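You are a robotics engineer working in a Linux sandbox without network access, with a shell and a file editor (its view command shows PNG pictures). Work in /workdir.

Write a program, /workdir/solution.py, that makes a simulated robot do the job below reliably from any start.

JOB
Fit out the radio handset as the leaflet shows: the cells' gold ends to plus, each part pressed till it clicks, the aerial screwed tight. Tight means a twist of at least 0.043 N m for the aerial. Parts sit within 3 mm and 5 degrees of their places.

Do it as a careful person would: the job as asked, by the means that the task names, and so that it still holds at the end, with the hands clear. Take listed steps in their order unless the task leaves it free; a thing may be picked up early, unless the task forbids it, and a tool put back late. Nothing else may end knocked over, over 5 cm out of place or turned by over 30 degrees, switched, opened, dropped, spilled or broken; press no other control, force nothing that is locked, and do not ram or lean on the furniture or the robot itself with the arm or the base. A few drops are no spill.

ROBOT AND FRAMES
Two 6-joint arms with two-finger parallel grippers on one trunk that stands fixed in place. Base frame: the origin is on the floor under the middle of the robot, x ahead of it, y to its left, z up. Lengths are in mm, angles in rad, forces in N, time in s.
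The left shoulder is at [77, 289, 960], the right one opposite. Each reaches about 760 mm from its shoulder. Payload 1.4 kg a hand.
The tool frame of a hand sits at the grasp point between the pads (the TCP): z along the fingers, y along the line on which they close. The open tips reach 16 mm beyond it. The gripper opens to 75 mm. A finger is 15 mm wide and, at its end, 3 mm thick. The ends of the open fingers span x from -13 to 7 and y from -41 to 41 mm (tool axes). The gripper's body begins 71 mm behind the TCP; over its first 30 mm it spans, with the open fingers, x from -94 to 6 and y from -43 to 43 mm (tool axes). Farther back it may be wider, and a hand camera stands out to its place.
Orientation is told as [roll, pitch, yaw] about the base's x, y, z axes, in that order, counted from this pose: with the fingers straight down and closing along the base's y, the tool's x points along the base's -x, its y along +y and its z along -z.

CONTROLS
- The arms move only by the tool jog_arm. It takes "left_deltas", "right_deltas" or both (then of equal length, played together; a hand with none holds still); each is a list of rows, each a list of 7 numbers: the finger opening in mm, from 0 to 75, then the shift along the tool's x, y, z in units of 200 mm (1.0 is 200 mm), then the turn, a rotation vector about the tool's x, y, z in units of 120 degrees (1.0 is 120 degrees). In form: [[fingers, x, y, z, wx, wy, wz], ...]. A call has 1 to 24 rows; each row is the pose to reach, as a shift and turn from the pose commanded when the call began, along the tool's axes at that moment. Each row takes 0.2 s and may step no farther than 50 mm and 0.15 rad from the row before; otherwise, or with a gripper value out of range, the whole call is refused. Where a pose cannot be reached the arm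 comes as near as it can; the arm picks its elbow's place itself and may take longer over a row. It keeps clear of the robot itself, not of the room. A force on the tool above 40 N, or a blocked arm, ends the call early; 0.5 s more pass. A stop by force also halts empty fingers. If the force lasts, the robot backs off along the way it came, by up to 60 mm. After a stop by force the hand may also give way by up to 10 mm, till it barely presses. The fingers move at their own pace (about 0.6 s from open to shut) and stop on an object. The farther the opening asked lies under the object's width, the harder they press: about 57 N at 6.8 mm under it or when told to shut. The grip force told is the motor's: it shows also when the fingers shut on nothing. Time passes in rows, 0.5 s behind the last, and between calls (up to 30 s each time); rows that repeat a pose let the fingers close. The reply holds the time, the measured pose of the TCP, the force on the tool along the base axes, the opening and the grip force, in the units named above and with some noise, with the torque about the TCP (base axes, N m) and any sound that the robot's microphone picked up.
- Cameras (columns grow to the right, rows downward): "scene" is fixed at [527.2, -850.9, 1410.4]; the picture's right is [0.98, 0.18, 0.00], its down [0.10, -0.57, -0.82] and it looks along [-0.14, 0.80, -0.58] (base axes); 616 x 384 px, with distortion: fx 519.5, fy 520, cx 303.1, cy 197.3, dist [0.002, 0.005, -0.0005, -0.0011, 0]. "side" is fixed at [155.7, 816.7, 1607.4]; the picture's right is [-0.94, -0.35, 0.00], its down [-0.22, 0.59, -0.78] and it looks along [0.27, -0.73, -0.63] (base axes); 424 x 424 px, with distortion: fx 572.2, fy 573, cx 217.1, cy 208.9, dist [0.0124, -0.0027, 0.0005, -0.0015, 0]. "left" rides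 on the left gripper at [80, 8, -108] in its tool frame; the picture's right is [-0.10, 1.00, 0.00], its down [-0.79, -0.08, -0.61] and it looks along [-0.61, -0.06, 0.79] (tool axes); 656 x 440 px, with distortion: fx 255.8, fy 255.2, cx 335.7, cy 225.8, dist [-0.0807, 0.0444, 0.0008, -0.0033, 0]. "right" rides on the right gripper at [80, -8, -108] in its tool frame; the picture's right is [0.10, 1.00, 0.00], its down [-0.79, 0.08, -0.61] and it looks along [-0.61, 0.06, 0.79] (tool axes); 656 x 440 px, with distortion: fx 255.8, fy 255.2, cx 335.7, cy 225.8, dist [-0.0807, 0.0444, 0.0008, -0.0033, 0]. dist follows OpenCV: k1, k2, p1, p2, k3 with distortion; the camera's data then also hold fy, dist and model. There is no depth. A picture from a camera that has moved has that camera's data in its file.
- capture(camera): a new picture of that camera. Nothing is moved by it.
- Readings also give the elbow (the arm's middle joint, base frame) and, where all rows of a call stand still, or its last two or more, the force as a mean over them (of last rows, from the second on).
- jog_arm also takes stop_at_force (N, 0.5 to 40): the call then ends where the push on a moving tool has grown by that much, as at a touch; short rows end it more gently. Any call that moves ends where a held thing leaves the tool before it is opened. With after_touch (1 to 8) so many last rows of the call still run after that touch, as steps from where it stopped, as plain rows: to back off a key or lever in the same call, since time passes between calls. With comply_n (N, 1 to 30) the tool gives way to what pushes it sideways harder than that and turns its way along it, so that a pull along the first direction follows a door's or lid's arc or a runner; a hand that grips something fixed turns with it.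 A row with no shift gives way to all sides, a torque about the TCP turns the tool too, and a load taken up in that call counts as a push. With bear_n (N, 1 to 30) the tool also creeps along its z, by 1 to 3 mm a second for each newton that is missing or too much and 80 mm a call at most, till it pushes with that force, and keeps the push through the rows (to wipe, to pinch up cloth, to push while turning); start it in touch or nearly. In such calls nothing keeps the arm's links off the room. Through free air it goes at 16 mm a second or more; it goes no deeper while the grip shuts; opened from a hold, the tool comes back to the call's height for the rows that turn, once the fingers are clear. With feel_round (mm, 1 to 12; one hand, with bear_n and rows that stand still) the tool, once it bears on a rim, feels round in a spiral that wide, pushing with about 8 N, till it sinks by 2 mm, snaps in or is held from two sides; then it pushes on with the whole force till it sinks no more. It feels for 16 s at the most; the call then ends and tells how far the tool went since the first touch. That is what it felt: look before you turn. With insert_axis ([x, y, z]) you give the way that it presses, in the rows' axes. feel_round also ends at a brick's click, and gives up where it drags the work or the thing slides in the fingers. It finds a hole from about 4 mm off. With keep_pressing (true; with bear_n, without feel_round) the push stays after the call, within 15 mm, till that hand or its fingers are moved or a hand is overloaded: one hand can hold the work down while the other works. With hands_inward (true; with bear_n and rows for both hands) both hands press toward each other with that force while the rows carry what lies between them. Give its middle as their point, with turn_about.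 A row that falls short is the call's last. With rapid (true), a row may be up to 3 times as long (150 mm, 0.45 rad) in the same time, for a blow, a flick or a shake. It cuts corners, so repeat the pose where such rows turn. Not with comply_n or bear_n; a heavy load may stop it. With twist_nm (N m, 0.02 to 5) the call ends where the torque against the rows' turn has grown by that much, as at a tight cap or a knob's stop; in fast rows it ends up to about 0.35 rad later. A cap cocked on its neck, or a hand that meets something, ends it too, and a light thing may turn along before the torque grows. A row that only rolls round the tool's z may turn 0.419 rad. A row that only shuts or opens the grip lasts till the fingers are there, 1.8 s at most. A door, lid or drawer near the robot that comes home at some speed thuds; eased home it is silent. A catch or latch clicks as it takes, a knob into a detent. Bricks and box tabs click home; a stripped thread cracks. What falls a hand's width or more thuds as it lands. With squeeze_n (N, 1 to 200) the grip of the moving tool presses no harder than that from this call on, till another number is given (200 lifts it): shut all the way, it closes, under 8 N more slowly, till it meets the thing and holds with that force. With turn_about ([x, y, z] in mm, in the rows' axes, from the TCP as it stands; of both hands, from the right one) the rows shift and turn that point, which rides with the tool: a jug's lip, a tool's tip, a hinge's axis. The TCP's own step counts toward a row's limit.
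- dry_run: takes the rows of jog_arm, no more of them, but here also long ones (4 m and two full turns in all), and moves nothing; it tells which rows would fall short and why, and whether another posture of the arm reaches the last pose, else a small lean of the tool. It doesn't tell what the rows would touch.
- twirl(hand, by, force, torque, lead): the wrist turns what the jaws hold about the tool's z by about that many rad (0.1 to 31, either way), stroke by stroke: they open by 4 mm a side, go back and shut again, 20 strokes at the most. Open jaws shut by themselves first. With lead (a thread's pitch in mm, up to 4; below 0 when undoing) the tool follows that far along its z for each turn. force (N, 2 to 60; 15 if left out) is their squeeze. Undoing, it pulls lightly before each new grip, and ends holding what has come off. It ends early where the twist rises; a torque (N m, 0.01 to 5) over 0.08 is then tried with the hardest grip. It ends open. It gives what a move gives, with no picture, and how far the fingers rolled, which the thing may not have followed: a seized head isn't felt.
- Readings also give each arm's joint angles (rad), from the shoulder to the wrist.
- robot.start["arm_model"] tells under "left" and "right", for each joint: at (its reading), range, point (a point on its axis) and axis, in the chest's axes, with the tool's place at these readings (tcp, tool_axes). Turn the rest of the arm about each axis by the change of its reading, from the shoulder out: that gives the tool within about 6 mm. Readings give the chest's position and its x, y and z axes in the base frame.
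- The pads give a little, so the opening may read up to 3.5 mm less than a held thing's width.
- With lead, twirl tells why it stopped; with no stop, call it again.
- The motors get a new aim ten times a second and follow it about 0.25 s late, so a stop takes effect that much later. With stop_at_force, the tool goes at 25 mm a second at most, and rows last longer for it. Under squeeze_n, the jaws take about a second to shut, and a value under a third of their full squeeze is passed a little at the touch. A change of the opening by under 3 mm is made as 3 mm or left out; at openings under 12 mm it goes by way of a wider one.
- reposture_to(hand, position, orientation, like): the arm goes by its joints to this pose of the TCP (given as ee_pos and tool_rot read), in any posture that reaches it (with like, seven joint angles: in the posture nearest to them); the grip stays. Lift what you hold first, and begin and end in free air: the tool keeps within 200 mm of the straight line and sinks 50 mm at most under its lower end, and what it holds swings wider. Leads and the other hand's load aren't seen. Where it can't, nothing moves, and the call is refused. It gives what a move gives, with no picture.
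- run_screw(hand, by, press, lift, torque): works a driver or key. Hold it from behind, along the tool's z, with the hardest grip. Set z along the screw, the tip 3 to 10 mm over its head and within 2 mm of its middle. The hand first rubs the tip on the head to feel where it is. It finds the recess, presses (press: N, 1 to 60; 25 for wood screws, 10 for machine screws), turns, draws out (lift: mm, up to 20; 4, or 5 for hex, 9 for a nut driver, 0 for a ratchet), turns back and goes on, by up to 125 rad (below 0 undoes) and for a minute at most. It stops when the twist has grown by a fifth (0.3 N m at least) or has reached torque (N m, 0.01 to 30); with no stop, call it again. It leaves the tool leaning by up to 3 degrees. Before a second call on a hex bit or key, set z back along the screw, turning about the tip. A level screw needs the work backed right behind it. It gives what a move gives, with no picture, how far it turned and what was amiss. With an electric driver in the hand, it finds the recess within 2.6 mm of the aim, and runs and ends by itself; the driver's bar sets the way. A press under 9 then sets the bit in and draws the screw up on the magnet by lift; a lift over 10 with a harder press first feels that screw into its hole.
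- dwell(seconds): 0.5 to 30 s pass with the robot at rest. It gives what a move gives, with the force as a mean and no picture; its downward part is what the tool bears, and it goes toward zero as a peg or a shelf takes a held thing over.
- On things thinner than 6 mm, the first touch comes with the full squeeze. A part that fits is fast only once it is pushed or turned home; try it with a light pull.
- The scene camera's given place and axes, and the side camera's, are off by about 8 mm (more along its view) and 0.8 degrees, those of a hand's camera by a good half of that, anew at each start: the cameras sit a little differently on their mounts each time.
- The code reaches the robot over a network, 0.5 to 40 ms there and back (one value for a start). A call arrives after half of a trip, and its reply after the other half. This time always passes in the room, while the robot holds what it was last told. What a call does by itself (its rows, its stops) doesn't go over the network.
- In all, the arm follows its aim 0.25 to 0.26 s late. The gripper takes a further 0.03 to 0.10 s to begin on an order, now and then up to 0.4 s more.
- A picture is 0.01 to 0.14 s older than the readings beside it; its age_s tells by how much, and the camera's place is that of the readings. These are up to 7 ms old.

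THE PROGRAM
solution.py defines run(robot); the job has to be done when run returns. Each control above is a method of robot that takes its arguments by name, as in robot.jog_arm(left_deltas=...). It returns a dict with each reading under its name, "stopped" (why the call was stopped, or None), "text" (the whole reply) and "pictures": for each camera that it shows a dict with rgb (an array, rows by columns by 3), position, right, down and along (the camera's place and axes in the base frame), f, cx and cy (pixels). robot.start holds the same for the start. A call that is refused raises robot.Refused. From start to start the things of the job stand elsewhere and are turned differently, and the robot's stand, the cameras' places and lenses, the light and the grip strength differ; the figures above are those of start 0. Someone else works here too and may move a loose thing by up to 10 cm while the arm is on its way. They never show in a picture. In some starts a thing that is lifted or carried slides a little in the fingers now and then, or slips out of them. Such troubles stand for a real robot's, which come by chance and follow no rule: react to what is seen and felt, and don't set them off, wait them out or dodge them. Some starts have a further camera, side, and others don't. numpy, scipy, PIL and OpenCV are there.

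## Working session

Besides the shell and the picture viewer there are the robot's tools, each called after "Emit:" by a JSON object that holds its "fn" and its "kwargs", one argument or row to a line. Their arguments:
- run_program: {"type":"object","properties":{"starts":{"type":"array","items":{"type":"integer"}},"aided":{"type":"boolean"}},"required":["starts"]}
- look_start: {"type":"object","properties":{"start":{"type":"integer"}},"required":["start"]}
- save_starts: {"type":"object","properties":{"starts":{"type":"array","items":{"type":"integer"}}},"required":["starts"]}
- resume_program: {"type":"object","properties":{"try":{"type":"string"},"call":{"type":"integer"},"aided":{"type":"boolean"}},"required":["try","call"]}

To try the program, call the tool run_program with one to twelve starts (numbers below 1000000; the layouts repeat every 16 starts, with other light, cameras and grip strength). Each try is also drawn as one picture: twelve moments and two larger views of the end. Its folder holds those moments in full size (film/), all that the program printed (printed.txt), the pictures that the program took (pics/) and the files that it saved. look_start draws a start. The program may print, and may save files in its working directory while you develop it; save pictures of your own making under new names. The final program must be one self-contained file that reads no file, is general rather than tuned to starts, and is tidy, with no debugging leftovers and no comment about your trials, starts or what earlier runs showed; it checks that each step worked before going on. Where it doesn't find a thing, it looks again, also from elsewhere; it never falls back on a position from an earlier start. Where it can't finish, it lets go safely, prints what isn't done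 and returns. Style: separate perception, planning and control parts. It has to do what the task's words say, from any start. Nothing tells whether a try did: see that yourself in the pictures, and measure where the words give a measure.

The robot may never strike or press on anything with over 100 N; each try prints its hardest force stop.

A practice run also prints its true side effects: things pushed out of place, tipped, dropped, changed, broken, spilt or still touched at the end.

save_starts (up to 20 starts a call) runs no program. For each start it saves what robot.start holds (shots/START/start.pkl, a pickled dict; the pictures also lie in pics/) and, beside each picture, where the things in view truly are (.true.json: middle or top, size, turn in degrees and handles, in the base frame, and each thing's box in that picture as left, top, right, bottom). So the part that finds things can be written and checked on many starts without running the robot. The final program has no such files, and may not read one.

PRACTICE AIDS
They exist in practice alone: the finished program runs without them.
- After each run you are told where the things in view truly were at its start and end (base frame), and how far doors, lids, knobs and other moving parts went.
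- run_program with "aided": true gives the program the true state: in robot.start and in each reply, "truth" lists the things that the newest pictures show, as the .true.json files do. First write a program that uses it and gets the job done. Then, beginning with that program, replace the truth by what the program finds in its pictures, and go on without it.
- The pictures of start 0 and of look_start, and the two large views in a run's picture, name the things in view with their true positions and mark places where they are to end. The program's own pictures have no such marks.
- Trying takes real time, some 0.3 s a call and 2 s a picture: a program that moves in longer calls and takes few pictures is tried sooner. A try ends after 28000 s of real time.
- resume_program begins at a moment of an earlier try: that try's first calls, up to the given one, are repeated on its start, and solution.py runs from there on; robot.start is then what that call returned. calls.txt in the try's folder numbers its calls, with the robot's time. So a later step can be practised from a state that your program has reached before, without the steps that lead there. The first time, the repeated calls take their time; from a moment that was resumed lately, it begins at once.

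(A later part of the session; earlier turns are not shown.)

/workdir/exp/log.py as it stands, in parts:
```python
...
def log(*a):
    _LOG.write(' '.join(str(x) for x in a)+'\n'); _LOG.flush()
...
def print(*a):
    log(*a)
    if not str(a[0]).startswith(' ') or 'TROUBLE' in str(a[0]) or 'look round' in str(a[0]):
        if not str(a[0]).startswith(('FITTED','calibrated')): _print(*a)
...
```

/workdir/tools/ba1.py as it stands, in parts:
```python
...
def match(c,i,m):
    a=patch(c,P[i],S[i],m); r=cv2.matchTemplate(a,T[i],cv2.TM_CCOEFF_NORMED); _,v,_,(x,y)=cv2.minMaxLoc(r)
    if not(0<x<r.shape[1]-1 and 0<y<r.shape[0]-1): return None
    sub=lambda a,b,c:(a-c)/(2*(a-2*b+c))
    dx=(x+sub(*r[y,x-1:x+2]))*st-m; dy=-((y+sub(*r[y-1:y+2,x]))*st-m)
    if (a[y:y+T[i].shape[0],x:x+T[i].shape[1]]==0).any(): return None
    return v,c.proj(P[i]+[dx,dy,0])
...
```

View /workdir/tmp/a.png

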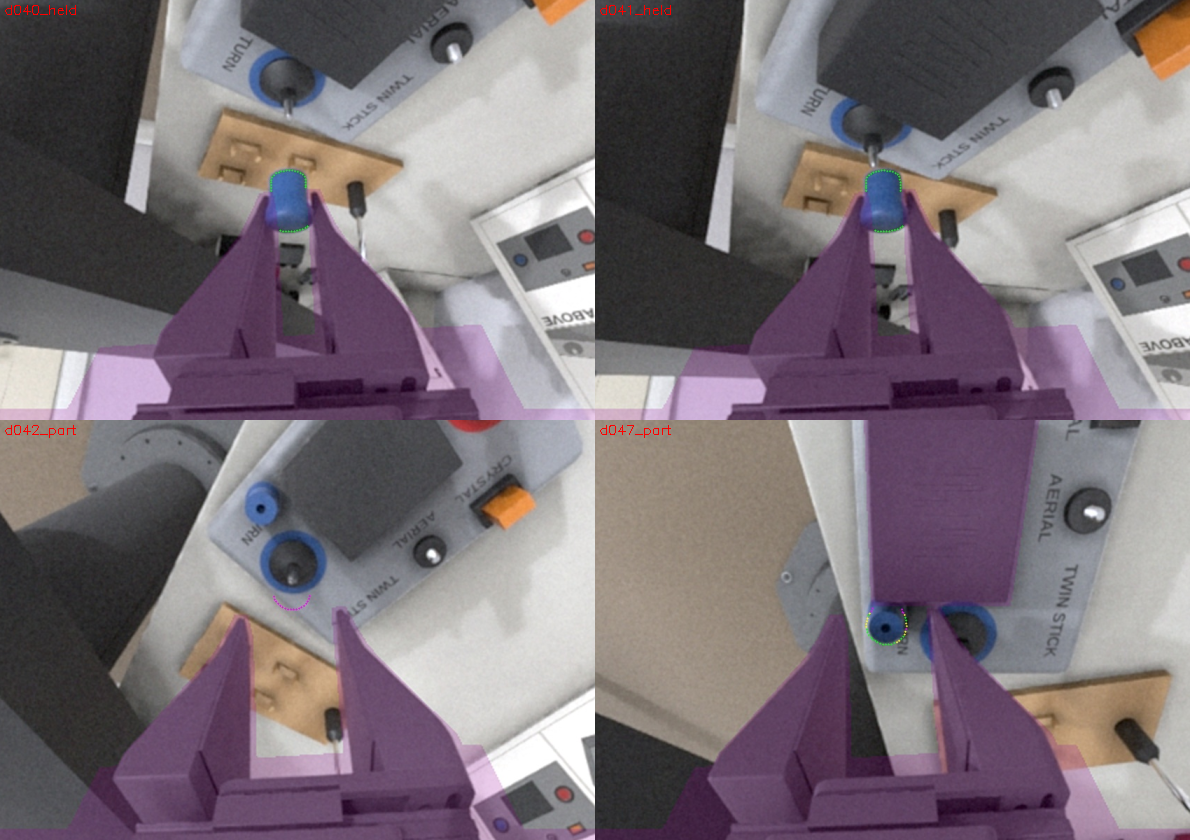

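```bash
cd /workdir && cat > tools/ins.py <<'EOF'
import glob,re,sys,numpy as np
np.set_printoptions(precision=1,suppress=True,linewidth=200)
rows=[]
for d in sorted(sum((glob.glob('/workdir/runs/%s*'%r) for r in sys.argv[2:]),[])):
    try: L=open(d+'/log.txt').read().split('\n')
    except OSError: continue
    cur=None
    for l in L:
        m=re.match(r'  deliver (.*) seat lean (\S+)',l)
        if m: name,lean=m[1],m[2]
        v=[np.array(x.split(),float) for x in re.findall(r'\[([-\d. ]+)\]',l)]
        w=l.split()
        if not w: continue
        if w[0]=='trimmed': cur=dict(run=d[-12:],name=name,lean=lean,tr=v,res='miss',pr=[]); rows.append(cur)
        elif cur and w[0] in('lowered','sunk'): cur[w[0]]=v; cur['res']='CLICK' if 'snap' in l else cur['res']
        elif cur and w[0] in('10','16','22','28') and ' w ' in l: cur['pr'].append(v[0][2]); cur['res']='CLICK' if 'snap' in l else 'pressed'
        elif w[0] in('poke','screw','take','TROUBLE','FITTED'): cur=None
for r in sorted((r for r in rows if sys.argv[1] in r['name'] and 'sunk' in r),key=lambda r:r['sunk'][0][2]):
    print(r['run'],r['lean'].rjust(3),r['lowered'][0],r['lowered'][2][2],r['sunk'][0],r['sunk'][2][2],np.array(r['pr']),r['res'])
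EOF
python3 tools/ins.py knob 047 049 052 053
```

```text
053_start220   0 [ 0.1 -0.1  7.6] 1.0 [ 1.   1.4 -1.7] 5.2 [-2.4 -3.7 -5.1 -7.1] CLICK
/047_start20   7 [-0.3  0.9  3.3] 1.3 [ 0.2  0.1 -0.9] 2.9 [] CLICK
/049_start86  38 [0.2 0.5 8.3] 1.9 [-1.9 -1.9 -0.6] 4.0 [ -2.7  -5.3 -10. ] CLICK
053_start227  -0 [-0.6  0.7  8.5] 1.1 [-0.5  0.3 -0.3] 3.2 [-0.8 -2.6] CLICK
/049_start37  23 [0.6 0.3 8.9] 2.4 [-0.9 -0.2 -0.2] 3.9 [-1.4 -2.7 -4.8] CLICK
/047_start60   0 [ 0.4 -0.5  5.5] 0.4 [ 1.4  0.3 -0.1] 3.6 [-0.8 -2.2 -4.4] CLICK
/049_start33   7 [ 0.4 -0.2  7.8] 1.7 [ 0.3 -0.3 -0.1] 2.5 [-1.1 -2.6 -4.7] CLICK
052_start211  -0 [-1.  -0.7  6.6] 0.9 [-1.  -0.7 -0.1] 2.5 [-1.2 -2.8] CLICK
052_start214  38 [0.1 0.3 8.4] 2.0 [-0.4 -0.3 -0.1] 2.8 [-2.3 -4.5 -9.1] CLICK
053_start219  23 [-0.9  0.4  8.5] 2.7 [-2.2  0.1 -0.1] 4.7 [-1.4 -3.4 -7.2] CLICK
/047_start60   0 [-0.3 -0.7  6.3] 1.0 [ 0.4 -0.6  0. ] 4.4 [-0.5 -1.7 -3.5] CLICK
049_start134  38 [0.2 0.5 8.7] 2.8 [ 0.4 -1.  -0. ] 3.2 [-2.1 -5.  -9.7] CLICK
052_start216  -7 [ 0.1 -0.3  8.6] 0.9 [-0.3  0.2  0.1] 3.3 [-0.9 -2.4 -5.3] CLICK
053_start227  38 [0.  0.2 9. ] 2.6 [ 1.7 -1.1  0.1] 2.6 [-1.5 -4.6] CLICK
/047_start21  23 [0.7 0.8 8.8] 2.6 [-1.9  1.4  0.2] 2.9 [-1.4 -3.9] CLICK
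/047_start23  -0 [-0.5  0.1  8. ] 0.5 [-0.6 -0.   0.2] 3.1 [-0.9 -3. ] CLICK
/049_start37  23 [-0.1  0.   6.5] -0.8 [-1.   0.6  0.2] 2.1 [-1.4 -3.8] CLICK
053_start218  23 [ 0.2 -0.1  8.4] 0.9 [ 0.1 -0.9  0.2] 3.0 [-1.2 -2.7 -5.3] CLICK
053_start230  38 [0.5 0.  8.8] 1.5 [-0.7 -0.3  0.2] 2.5 [ -2.2  -4.6  -8.7 -14.1] CLICK
/049_start34  30 [-0.6  0.3  8.4] 1.0 [ 0.2 -0.2  0.3] 2.3 [-1.1 -2.8 -6.7] CLICK
052_start217  -0 [ 0.6 -1.2  3.1] -0.9 [-0.7 -0.1  0.3] 5.9 [-1.5 -3.1 -5.2 -8.9] CLICK
052_start211  39 [-0.3 -0.3  8.9] 2.9 [ 0.4 -1.4  0.4] 2.4 [-1.2 -3.4 -7.6] CLICK
053_start219   8 [ 0.  -0.2  8.6] 1.1 [ 0.1 -0.6  0.4] 4.6 [-0.  -1.  -2.7] CLICK
053_start222   8 [-0.4 -0.8  6.6] 0.9 [ 0.  -0.3  0.4] 3.0 [-1.  -3.4] CLICK
053_start226  30 [0.2 0.4 9. ] 1.2 [ 0.4 -0.7  0.4] 3.7 [-1.1 -3.7] CLICK
/047_start21  23 [0.5 0.6 8.9] 2.7 [-0.1 -0.3  0.5] 3.0 [-0.8 -2.  -6. ] CLICK
/047_start24  -7 [-0.  -0.4  7.7] 0.9 [-0.3  0.1  0.5] 4.5 [-0.8 -2.  -4.8] CLICK
/049_start40  23 [-0.2  0.3  5.9] 0.1 [-1.6 -0.4  0.5] 2.1 [-1.4 -3.1 -6.1] CLICK
052_start213  23 [0.7 0.2 8.7] -0.2 [0.1 0.3 0.5] 1.5 [-1.2 -2.9 -5.8] CLICK
053_start223  30 [0.6 0.  8.1] -0.4 [ 0.4 -0.4  0.5] 2.9 [ -1.3  -3.6  -6.6 -15.2] CLICK
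/049_start40  -8 [-0.1 -0.4  8.8] 2.1 [ 0.  -0.4  0.6] 3.6 [-0.7 -2.9] CLICK
052_start209  -0 [ 0.1 -0.7  8.7] 1.2 [ 0.3 -0.2  0.6] 2.5 [-0.4 -2.  -4.3] CLICK
052_start210  30 [0.5 0.5 9.1] 1.6 [0.1 0.  0.6] 3.0 [-1.  -2.6 -5.6] CLICK
/049_start36  -0 [-1.4  0.1  4.7] 1.2 [-1.  -0.5  0.7] 3.0 [-1.3 -2.8 -4.9 -8.1] CLICK
/047_start24  23 [-0.2 -0.1  3.9] 0.4 [0.6 0.9 0.8] 2.7 [-1.3 -3.2 -6.6] CLICK
049_start118  38 [-0.   0.7  8.5] 2.0 [-1.8 -1.2  0.8] 2.2 [ -2.4  -5.   -8.8 -15. ] CLICK
052_start212   7 [-0.4  1.7  4.9] -0.4 [-0.1  1.4  0.8] 4.5 [-0.5 -2.1 -4.8] CLICK
053_start228   0 [-0.1  0.5  8.4] 1.3 [-0.1  0.4  0.8] 3.5 [-0.8 -2.6 -5.4 -8.4] CLICK
/049_start33  -8 [-0.2 -0.8  6.5] 0.0 [-1.  -0.7  0.9] 2.0 [-1.3 -3.3 -6.6] CLICK
052_start210   7 [0.4 0.8 5.8] 0.3 [1.9 0.4 0.9] 2.6 [-0.1 -1.6] CLICK
053_start221   8 [-0.1 -0.9  6.3] 0.0 [-0.4 -0.8  0.9] 3.9 [-0.1 -1.4 -3.8] CLICK
052_start209  -8 [-0.1 -0.9  7.7] 0.2 [-0.1  0.1  1. ] 3.4 [-1.1 -4.1] CLICK
049_start118  22 [0.9 0.6 9.6] 1.4 [1.1 0.7 1.1] 4.0 [-0.5 -2.6 -5.5] CLICK
/049_start39   7 [-0.3 -1.   6.1] 1.4 [-0.8 -0.4  1.1] 2.6 [-0.  -1.  -3.1] CLICK
053_start223  -0 [0.6 0.2 6.7] 0.5 [0.9 1.1 1.1] 3.7 [ 0. -1. -3.] CLICK
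/047_start23  -7 [ 0.6 -0.8  5.9] 0.7 [ 0.4 -0.4  1.2] 3.8 [-0.7 -2.9] CLICK
/049_start86 -15 [ 0.1 -0.  10.3] 2.4 [-0.8  0.4  1.2] 4.7 [-1.  -3.9] CLICK
052_start216  23 [-0.5 -0.4  9.1] 0.8 [-0.5 -0.5  1.2] 3.7 [-0.6 -2.5 -6.1] CLICK
053_start222  22 [-0.7 -1.1  4.3] 1.2 [-0.2 -0.6  1.2] 1.9 [-0.9 -3.3 -7.3] CLICK
053_start226   7 [0.2 0.2 8.6] 1.3 [-0.4  1.1  1.2] 4.4 [ 0.4 -0.7 -1.6 -4.3] CLICK
049_start134  22 [0.7 1.9 3.2] 0.2 [1.2 0.8 1.3] 4.3 [-0.2 -2.4 -5.7] CLICK
/049_start39  -7 [-0.2 -1.3  1. ] 0.5 [ 1.6 -1.7  1.3] 2.7 [-0.9 -2.3 -5.6] CLICK
052_start214 -15 [-0.8  1.2  8.1] 0.3 [-1.1  0.5  1.3] 3.4 [-1.1 -3.2 -6.4] CLICK
052_start217  31 [0.4 0.3 9.2] 2.2 [0.4 0.3 1.3] 4.0 [-0.3 -3.1] CLICK
053_start230 -15 [-0.3  0.9  4.5] 1.1 [-1.3  0.6  1.3] 4.0 [-1.3 -3.1 -7.1] CLICK
/049_start34   7 [0.4 0.7 6.5] 1.4 [0.8 0.8 1.4] 3.4 [ 0.7 -0.2 -1.8] CLICK
052_start215  -7 [ 0.7 -0.6  9. ] 1.8 [ 1.3 -0.6  1.4] 7.1 [-0.  -1.8 -4.5] CLICK
/049_start48  -0 [-1.1  0.2  5.7] 0.6 [ 0.1 -0.1  1.5] 3.1 [ 0.4 -0.6 -1.7 -5.5] CLICK
052_start215   0 [ 0.7 -1.2  7.5] 0.4 [ 0.7 -0.5  1.5] 5.1 [ 0.4 -1.6] CLICK
053_start218  22 [0.5 0.5 9.3] 1.9 [ 0.8 -1.2  1.5] 3.0 [-0.6 -2.1 -6.4] CLICK
052_start213  22 [ 1.2 -0.2  7.7] 0.4 [ 1.  -0.2  1.6] 3.5 [-0.3 -2.4] CLICK
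053_start221   7 [-1.2 -0.7  6.4] 0.9 [-0.7 -1.1  1.6] 5.1 [ 0.5 -1.5 -3.3] CLICK
/049_start48  30 [-0.4 -0.2  8.4] 1.1 [-0.1 -0.8  1.7] 3.4 [-0.1 -1.9 -6.1] CLICK
052_start212  30 [0.6 0.3 7.4] -0.4 [ 2.6 -1.   1.8] 2.3 [ -3.9  -7.  -10.8] CLICK
052_start208   8 [-1.7 -0.7  4.7] 0.1 [-1.2 -0.7  1.9] 5.2 [ 1.2  0.2 -1.9] CLICK
/049_start36  31 [-0.2  0.4  7.9] 1.5 [ 1.9 -0.6  2.5] 2.2 [ -3.4  -6.7 -10.8] CLICK
052_start208  30 [-1.6 -1.   8.2] 1.3 [-1.7 -1.3  2.6] 3.5 [ 0.5 -1.4 -5.3] CLICK
053_start228  30 [0.7 0.1 7.5] 1.2 [ 3.6 -2.2  2.7] 2.2 [ -3.5  -6.7 -10.3 -15.5] CLICK
/047_start20  30 [-0.2  0.2  7.8] 0.2 [ 2.6 -1.   2.9] 2.8 [ -3.4  -6.6 -11.9] CLICK
052_start208  30 [ 0.5  0.3 10.6] 2.9 [5.4 4.7 3.2] 1.9 [] miss
053_start220  30 [ 1.8 -1.9  5.6] 1.7 [ 2.  -2.5  4.2] 11.1 [ 4.1  2.9  1.4 -2.4] pressed
/047_start60  30 [-1.2 -1.   7. ] 1.8 [-0.5 -1.3  5.6] 12.6 [] miss
/047_start60  30 [-3.2 -0.3  7.2] 2.1 [-2.2 -0.5  5.7] 12.7 [] miss
/047_start60  30 [-0.1 -0.8  7. ] 1.9 [ 0.9 -1.3  5.7] 13.0 [] miss
/047_start60  30 [-0.  -1.4  7.1] 2.2 [ 1.6 -1.5  5.8] 11.2 [] miss
/047_start60  30 [1.5 1.1 7.2] 2.3 [2.7 1.  5.8] 11.4 [] miss
/047_start60  30 [ 1.1 -1.3  7.5] 1.4 [ 1.9 -1.8  5.9] 11.9 [] miss
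/047_start60  30 [-0.5  0.6  7.3] 2.8 [-0.3  0.2  5.9] 12.0 [] miss
/047_start60  30 [-1.2 -0.3  7.2] 2.5 [-0.3 -0.6  5.9] 12.0 [] miss
/047_start60  30 [0.2 1.5 7.1] 2.7 [0.1 1.3 5.9] 12.4 [] miss
/047_start60  30 [-2.  -3.1  7. ] 1.5 [-1.3 -3.3  5.9] 12.2 [] miss
/047_start60  30 [1.9 2.1 7.1] 1.4 [1.7 1.7 5.9] 10.8 [] miss
/047_start60  30 [1.1 0.  7.2] 2.2 [ 1.  -0.3  6. ] 11.8 [] miss
/047_start60  30 [-2.4  1.4  7.3] 2.3 [-2.1  1.4  6. ] 12.0 [] miss
/047_start60  30 [ 2.7 -0.2  7.3] 1.3 [ 2.4 -0.5  6. ] 10.9 [] miss
053_start220   0 [ 1.3 -0.6  7.4] 1.2 [ 1.1 -0.   6.4] 7.8 [] miss
052_start212  30 [-1.   0.5  7.1] 2.5 [ 1.7 -1.5  6.5] 2.8 [] miss
053_start228  30 [-0.2  0.   8.6] 1.7 [ 0.6 -2.4  6.5] 6.5 [] miss
053_start219  23 [ 0.2 -0.1  8.5] 1.4 [ 0.1 -1.2  7.7] 9.5 [] miss
052_start211  -0 [0.7 0.1 8.7] 1.2 [0.9 0.3 8.2] 7.8 [] miss
/047_start23  -0 [-0.2 -0.7  9.4] 3.1 [ 1.2 -1.4  8.3] 7.6 [] miss
/047_start24  23 [ 1.2 -1.3  8.9] 1.5 [-0.3 -1.3  8.4] 9.6 [] miss
/049_start40  23 [ 0.7 -0.3  9.1] 1.1 [ 0.3 -0.7  8.6] 8.9 [] miss
/047_start21  23 [-0.2  0.8  9.5] 1.7 [0.6 0.6 8.7] 9.6 [] miss
/049_start37  23 [0.4 0.8 8.9] 2.4 [1.1 0.6 8.7] 8.2 [] miss
052_start214 -15 [-0.3 -0.8  9.2] 2.2 [ 0.8 -1.7  8.9] 8.8 [] miss
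052_start209  -8 [-0.5 -0.2  9.6] 3.4 [0.  0.7 9. ] 9.0 [] miss
049_start118  22 [-0.2  0.5  9.9] 3.2 [-0.7 -0.2  9.1] 9.8 [] miss
052_start209  -8 [ 1.2 -0.1  9.6] 2.3 [1.8 0.6 9.1] 9.0 [] miss
052_start209  -8 [1.  1.2 9.3] 3.0 [1.  1.4 9.1] 8.7 [] miss
052_start214 -15 [0.5 0.5 9.9] 2.0 [ 1.3 -0.9  9.1] 8.8 [] miss
049_start134  22 [-0.1 -0.9  9.8] 3.0 [-0.  -1.2  9.2] 9.1 [] miss
052_start209  -8 [-0.8  0.3  9.3] 2.5 [-0.6  0.7  9.3] 8.3 [] miss
/049_start86 -15 [-0.3 -0.5 10.1] 3.2 [ 1.  -1.2  9.4] 9.1 [] miss
049_start118  22 [-0.6 -1.1  9.8] 2.9 [-0.3 -2.   9.5] 9.4 [] miss
053_start221   7 [ 0.5  0.3 10. ] 3.0 [ 1.6 -0.   9.5] 6.6 [] miss
052_start213  22 [-0.8  1.6 10.5] 1.0 [-6.2  1.   9.7] 5.9 [] miss
052_start215   0 [-0.1 -0.  10.1] 3.2 [0.1 0.3 9.9] 9.3 [] miss
052_start208   8 [ 0.1  0.6 10.4] 3.3 [ 0.8 -0.4 10.3] 8.7 [] miss
```

```bash
cd /workdir && for d in runs/04[5-9]_start* runs/05[23]*; do echo $d $(grep -h calibrated $d/log.txt | cut -c1-60) $(grep -A3 '^  take' $d/log.txt >/dev/null; grep -v 'path\|\[d' $d/log.txt | grep -A1 '^  take' | grep 'part \[' | sed 's/.*\[//;s/\]//' | awk '{printf "%.0f ", sqrt($1*$1+$2*$2)}'); done; python3 tools/ins.py crystal 047 049 052 053 | tail -32;  python3 tools/ins.py cover 047 049 052 053 | tail -22
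```

```text
runs/045_start12
runs/046_start6
runs/047_start20 calibrated 20 misfit 0.95 [478.3 -10.0 739.9] 1.541828457004 0 2 2 2 6 1 7 1
runs/047_start21 calibrated 16 misfit 0.61 [520.3 -73.4 737.8] 138.3402955354 1 1 1 1 2 1 2 0
runs/047_start22 calibrated 25 misfit 1.00 [529.8 129.7 739.4] 90.31858223088 1
runs/047_start23 calibrated 25 misfit 0.91 [473.8 36.1 740.2] -89.5544004384 1 1 2 1 1 2 2 2 1
runs/047_start24 calibrated 21 misfit 0.81 [432.1 51.4 740.3] -86.2185496600 1 3 4 1 1 1 2 0
runs/047_start38 calibrated 25 misfit 0.91 [528.9 129.7 738.8] 90.26963903556 1 4 3
runs/047_start54 calibrated 25 misfit 0.88 [529.5 129.2 738.8] 90.28980296226 2 4 1
runs/047_start60 calibrated 18 misfit 0.88 [341.9 84.0 739.8] -146.521438006 1 4 1 2 5 10 4 2
runs/048_start102 calibrated 25 misfit 1.03 [529.3 129.7 737.5] 90.32517513393 2 1 2 1 1 4 0 2 3 1 3 2
runs/048_start118 calibrated 24 misfit 0.94 [529.0 129.4 738.5] 90.29777083909 2 4 3 1
runs/048_start25 calibrated 20 misfit 0.89 [491.9 -34.4 739.7] -174.569006061 2 2 5 2 3 1 3 2
runs/048_start26 calibrated 18 misfit 0.63 [514.8 -98.6 737.2] 137.1213863439 1 5 5 1 3 2 1 2 1
runs/048_start27 calibrated 20 misfit 0.96 [440.2 96.6 740.0] 178.5019936022 1 2 1 2 1 1 2
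runs/048_start70 calibrated 25 misfit 0.93 [529.0 129.2 737.5] 90.27685500687 2 2 1 2 3 1 1 1 1 3 1
runs/048_start86 calibrated 24 misfit 1.04 [530.1 129.7 738.8] 90.33489177606 2 1 1 2 2 1 3 2 9 6 6 7 1 1 1 2 1 1 0
runs/049_start118 calibrated 22 misfit 0.90 [529.3 129.7 737.7] 90.31606740350 2 2 1 3 1 0 2 2 1 1 1
runs/049_start134 calibrated 23 misfit 0.84 [530.1 129.2 739.3] 90.29024760062 2 2 2 3 3 4 4 1 1 2 2 1
runs/049_start33 calibrated 16 misfit 0.87 [520.9 121.9 738.4] -147.638410909 1 2 1 1 3 1 2 1
runs/049_start34 calibrated 19 misfit 0.74 [479.0 -78.8 738.5] 148.7173427556 1 1 1 1 1 2 0 0 1
runs/049_start36 calibrated 20 misfit 1.06 [478.3 -10.3 740.0] 1.500225176101 1 2 2 2 2 2 8 1
runs/049_start37 calibrated 16 misfit 0.79 [520.5 -73.7 737.4] 138.3159104290 0 1 2 1 2 1 1 1
runs/049_start39 calibrated 23 misfit 0.84 [473.4 36.3 740.5] -89.5497348641 1 2 2 3 2 3 2 1 1
runs/049_start40 calibrated 23 misfit 0.97 [431.9 52.1 740.0] -86.1202411437 0 1 3 3 2 6 1 1 1 4 1 0
runs/049_start48 calibrated 19 misfit 0.86 [513.5 -41.4 739.7] -15.0772097076 0 1 1 1 1 2
runs/049_start86 calibrated 25 misfit 1.12 [528.9 129.5 739.1] 90.34403179012 1 3 1 1 2 4 1 1 1 3 1
runs/052_start208 calibrated 18 misfit 0.79 [513.4 -41.5 739.4] -15.0775707052 0 1 1 1 3 3
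runs/052_start209 calibrated 16 misfit 0.80 [520.6 121.0 738.6] -147.799954457 1 2 1 2 3 2 2 1
runs/052_start210 calibrated 19 misfit 0.80 [476.9 -78.7 737.2] 148.7519500178 1 0 2 1 2 3 1 1 1
runs/052_start211 calibrated 20 misfit 0.84 [481.7 114.1 740.7] 7.757586547245 1 3 1 2 1 1 2 1
runs/052_start212 calibrated 22 misfit 0.87 [478.5 -10.3 739.0] 1.554733484405 1 1 2 2 5 2 8 1
runs/052_start213 calibrated 16 misfit 0.63 [519.8 -72.8 738.0] 138.4395516161 1 1 1 2 2 1 1 0
runs/052_start214 calibrated 25 misfit 0.99 [529.4 129.5 738.6] 90.35613445644 2 3 2 4 4 1 3 0 1 6 1 1 1
runs/052_start215 calibrated 23 misfit 0.86 [474.4 35.5 740.5] -89.7381463602 1 3 1 3 1 2 1 1 1
runs/052_start216 calibrated 22 misfit 0.91 [431.9 51.8 740.1] -86.1022034355 2 2 3 2 2 0 2 0
runs/052_start217 calibrated 19 misfit 1.09 [491.2 -34.3 738.4] -174.551374081 2 1 5 1 1 1 3 2
runs/053_start218 calibrated 17 misfit 0.68 [515.4 -99.2 738.2] 137.0146762600 1 2 0 1 2 1 2 0 2 2
runs/053_start219 calibrated 21 misfit 0.95 [440.0 96.5 740.0] 178.5410218548 1 1 3 2 0 2 1 2 3
runs/053_start220 calibrated 18 misfit 0.71 [343.5 84.2 740.0] -146.570523240 1 6 8 3 0 7 9 2
runs/053_start221 calibrated 22 misfit 0.72 [454.8 110.2 739.8] -89.8709935005 1 1 2 0 1 2 1 1 1
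runs/053_start222 calibrated 22 misfit 0.79 [466.7 9.1 738.7] -79.4348762250 2 6 3 8 1 3 4 2 2
runs/053_start223 calibrated 17 misfit 0.94 [539.3 68.0 739.5] 171.6552365750 2 2 1 0 2 3 1 0
runs/053_start226 calibrated 21 misfit 0.94 [476.5 -78.4 737.6] 148.6841955002 1 1 2 1 2 3 0 0 1
runs/053_start227 calibrated 20 misfit 0.81 [482.2 114.1 740.7] 7.826036629027 0 4 2 2 2 0 2 2
runs/053_start228 calibrated 21 misfit 0.75 [479.4 -10.5 740.5] 1.482163293716 1 0 1 1 2 1 7 1
runs/053_start230 calibrated 24 misfit 0.93 [529.3 129.4 737.1] 90.30161200347 1 1 1 1 2 1 1 3 1 1 1
049_start118  14 [-0.  -0.7  5.1] -0.3 [ 0.7 -0.5  0.4] 3.0 [-1.1 -3.3] CLICK
/049_start86  14 [-0.  -0.2  6.2] 1.6 [-0.4 -0.7  0.4] 1.8 [-2.1] CLICK
053_start221   6 [-0.2 -1.   5.8] 0.6 [0.1 0.5 0.4] 3.7 [-1.5 -3.6] CLICK
053_start228  14 [-0.5  0.1  5.2] 0.3 [-0.8  1.3  0.4] 3.1 [-1.  -3.3] CLICK
053_start230  22 [ 0.2 -0.1  6.5] 2.3 [ 0.9 -1.   0.4] 4.2 [-1.  -3.8] CLICK
/049_start34  14 [ 0.2 -0.6  5.6] 0.7 [ 0.3 -1.1  0.5] 2.6 [-0.2 -2. ] CLICK
/049_start39  13 [-0.1  1.3  3.5] 0.4 [0.6 1.7 0.5] 2.5 [-2.9] CLICK
052_start210  13 [0.6 0.4 6.1] 1.8 [ 0.5 -0.2  0.7] 1.9 [-1.] CLICK
052_start212  14 [-0.1  0.8  5.9] 2.0 [-0.   1.2  0.7] 2.4 [-1.7 -4. ] CLICK
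052_start213  22 [0.5 0.5 6.2] 1.4 [ 0.5 -0.3  0.8] 3.9 [-0.3 -2.1] CLICK
053_start218  14 [0.1 0.3 6. ] 1.0 [ 0.6 -0.4  0.8] 2.4 [-0.2 -2.3] CLICK
/047_start23  14 [0.  0.6 5.8] 2.6 [0.5 1.3 1.1] 1.9 [-2.6] CLICK
053_start226  14 [0.3 0.9 6.1] 0.9 [-0.5  1.1  1.4] 3.0 [ 0.4 -1.1] CLICK
052_start217 -44 [0.6 0.1 6.9] 1.8 [0.5 0.7 2.5] 2.2 [-0.3 -2.9] CLICK
/049_start33  22 [ 0.3 -0.   7. ] 0.9 [-0.5  1.7  2.6] 1.5 [-3.] CLICK
053_start227 -51 [-0.8  0.6  4.9] 1.8 [-1.  -0.3  2.8] 5.2 [ 0.3 -1.8] CLICK
053_start223  45 [ 0.2 -0.6  6.9] 1.7 [-0.9 -1.   2.9] 2.5 [-3.2] CLICK
052_start211 -51 [-1.   0.3  4.3] 2.3 [-1.1 -0.   3.3] 5.0 [ 0.8 -1.6] CLICK
/049_start39  13 [-0.2  0.4  5.6] 1.1 [-0.2  0.5  5.4] 6.4 [] miss
/047_start23  14 [-0.1 -0.8  6.1] 1.0 [ 0.1 -0.9  5.5] 6.0 [] miss
/049_start36  14 [-1.1 -0.2  6.2] 1.9 [-0.6 -0.9  5.6] 8.2 [] miss
/049_start39  13 [ 0.  -0.5  5.8] 1.2 [-0.1  0.   5.6] 7.0 [] miss
052_start212  14 [-0.8 -0.4  5.9] 2.8 [-0.1 -1.2  5.6] 4.5 [] miss
052_start214  22 [-0.2  0.9  6.5] 3.2 [0.3 0.7 5.8] 8.0 [] miss
/049_start36  14 [ 0.5 -0.2  6.4] 1.7 [ 1.5 -1.3  6. ] 9.5 [] miss
052_start209  22 [0.7 0.1 6.9] 1.7 [ 0.1 -0.8  6.1] 8.1 [] miss
049_start118  14 [-0.1  1.   6.6] 2.0 [0.9 0.4 6.2] 8.6 [] miss
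/049_start37  22 [0.9 0.3 6.8] 2.8 [0.  1.  6.3] 7.4 [] miss
052_start209  22 [-0.5 -0.8  6.6] 1.4 [-1.  -0.9  6.3] 7.8 [] miss
049_start118  14 [0.9 1.4 7.1] 2.8 [1.2 1.2 6.7] 8.2 [] miss
/049_start34  14 [0.7 0.8 7. ] 2.4 [0.7 1.  6.8] 4.6 [] miss
053_start227 -51 [ 1.  -3.9 14.4] 5.0 [ 1.5 -5.  14.2] 7.8 [] miss
/049_start36  22 [-0.3  0.2 15.4] 1.1 [ 0.9 -0.5  1. ] 2.4 [-1.  -3.2 -7.4] CLICK
/049_start40   0 [-1.  -0.3 15. ] 0.7 [ 0.1 -0.3  1. ] 3.9 [ 0.1 -1.  -2.8] CLICK
/047_start20  22 [-0.3  0.4 15.3] 1.1 [-0.2 -1.1  1.1] 1.8 [ -1.2  -4.1  -6.5 -10.2] CLICK
/049_start34  31 [ 0.2 -0.3 15.5] 1.8 [-0.8  0.1  1.1] 4.6 [-0.8 -2.8 -5.7] CLICK
/049_start86  30 [-0.5  1.5 16. ] 2.7 [-1.5  0.6  1.1] 3.6 [-1.  -3.1 -7.1] CLICK
052_start210  30 [ 0.2 -0.5 15.2] 1.1 [-0.8  0.3  1.1] 3.5 [-0.8 -2.8 -6.7] CLICK
052_start217  30 [ 0.6  0.1 16.3] 1.8 [-1.2 -0.3  1.1] 1.8 [-1.4 -3.8 -8.1] CLICK
053_start222  30 [-0.2  0.5 14. ] 1.5 [0.3 0.4 1.1] 3.3 [-1.5 -3.6 -6. ] CLICK
053_start228  22 [ 0.1  0.8 15.1] 1.0 [ 0.6 -1.2  1.1] 3.7 [-1.4 -3.3 -7.2] CLICK
053_start223  22 [ 0.3  0.1 15.5] 0.7 [-0.2  0.3  1.2] 1.8 [-0.4 -2.  -5.1] CLICK
049_start118  30 [ 0.1  0.4 14.3] 0.7 [ 0.7 -0.   1.3] 2.9 [-1.1 -3.5 -7.8] CLICK
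/049_start33   7 [ 0.9 -0.6 14.7] 1.8 [-0.  -0.   1.3] 4.4 [ 0.2 -1.9 -4.2] CLICK
052_start209   7 [ 1.  -0.4 14.8] 0.9 [0.4 0.2 1.3] 4.6 [-0.3 -2.3] CLICK
052_start215  30 [ 0.1 -0.2 15.1] 0.5 [-0.8  0.3  1.3] 3.7 [-0.1 -1.5 -4.8] CLICK
052_start216   0 [-0.7 -0.3 14. ] 1.0 [-0.6  0.4  1.4] 3.3 [ 0.3 -1.  -2.4] CLICK
053_start230  30 [ 0.1  0.9 15.3] 0.7 [ 0.6 -0.1  1.4] 2.7 [-0.9 -4.3] CLICK
052_start208  30 [-0.4 -0.3 15.5] 0.9 [-1.1  0.8  1.5] 3.0 [-0.3 -1.6 -4.8] CLICK
053_start226  30 [-0.5 -0.4 14.4] 0.7 [-0.4  0.6  1.5] 3.1 [-0.7 -3.5] CLICK
/049_start48  29 [-0.4 -0.5 14.9] 0.7 [-0.5  0.1  1.7] 3.4 [ 0.3 -1.1 -3.8] CLICK
052_start211  23 [ 0.3  0.2 15. ] 1.2 [ 1.  -0.5  3.3] 4.9 [ 2.   0.9 -1.6 -5.4] CLICK
/047_start23  29 [ 0.2  0.1 15.6] 1.6 [ 0.3 -0.4  6. ] 7.3 [ 4.9  3.8 -0.5] CLICK
053_start220  15 [ 1.  -0.7 15.1] 2.2 [ 0.8 -1.  13.1] 17.2 [] missgrep: runs/046_start6/log.txt: No such file or directory
grep: runs/046_start6/log.txt: No such file or directory
grep: runs/046_start6/log.txt: No such file or directory
```

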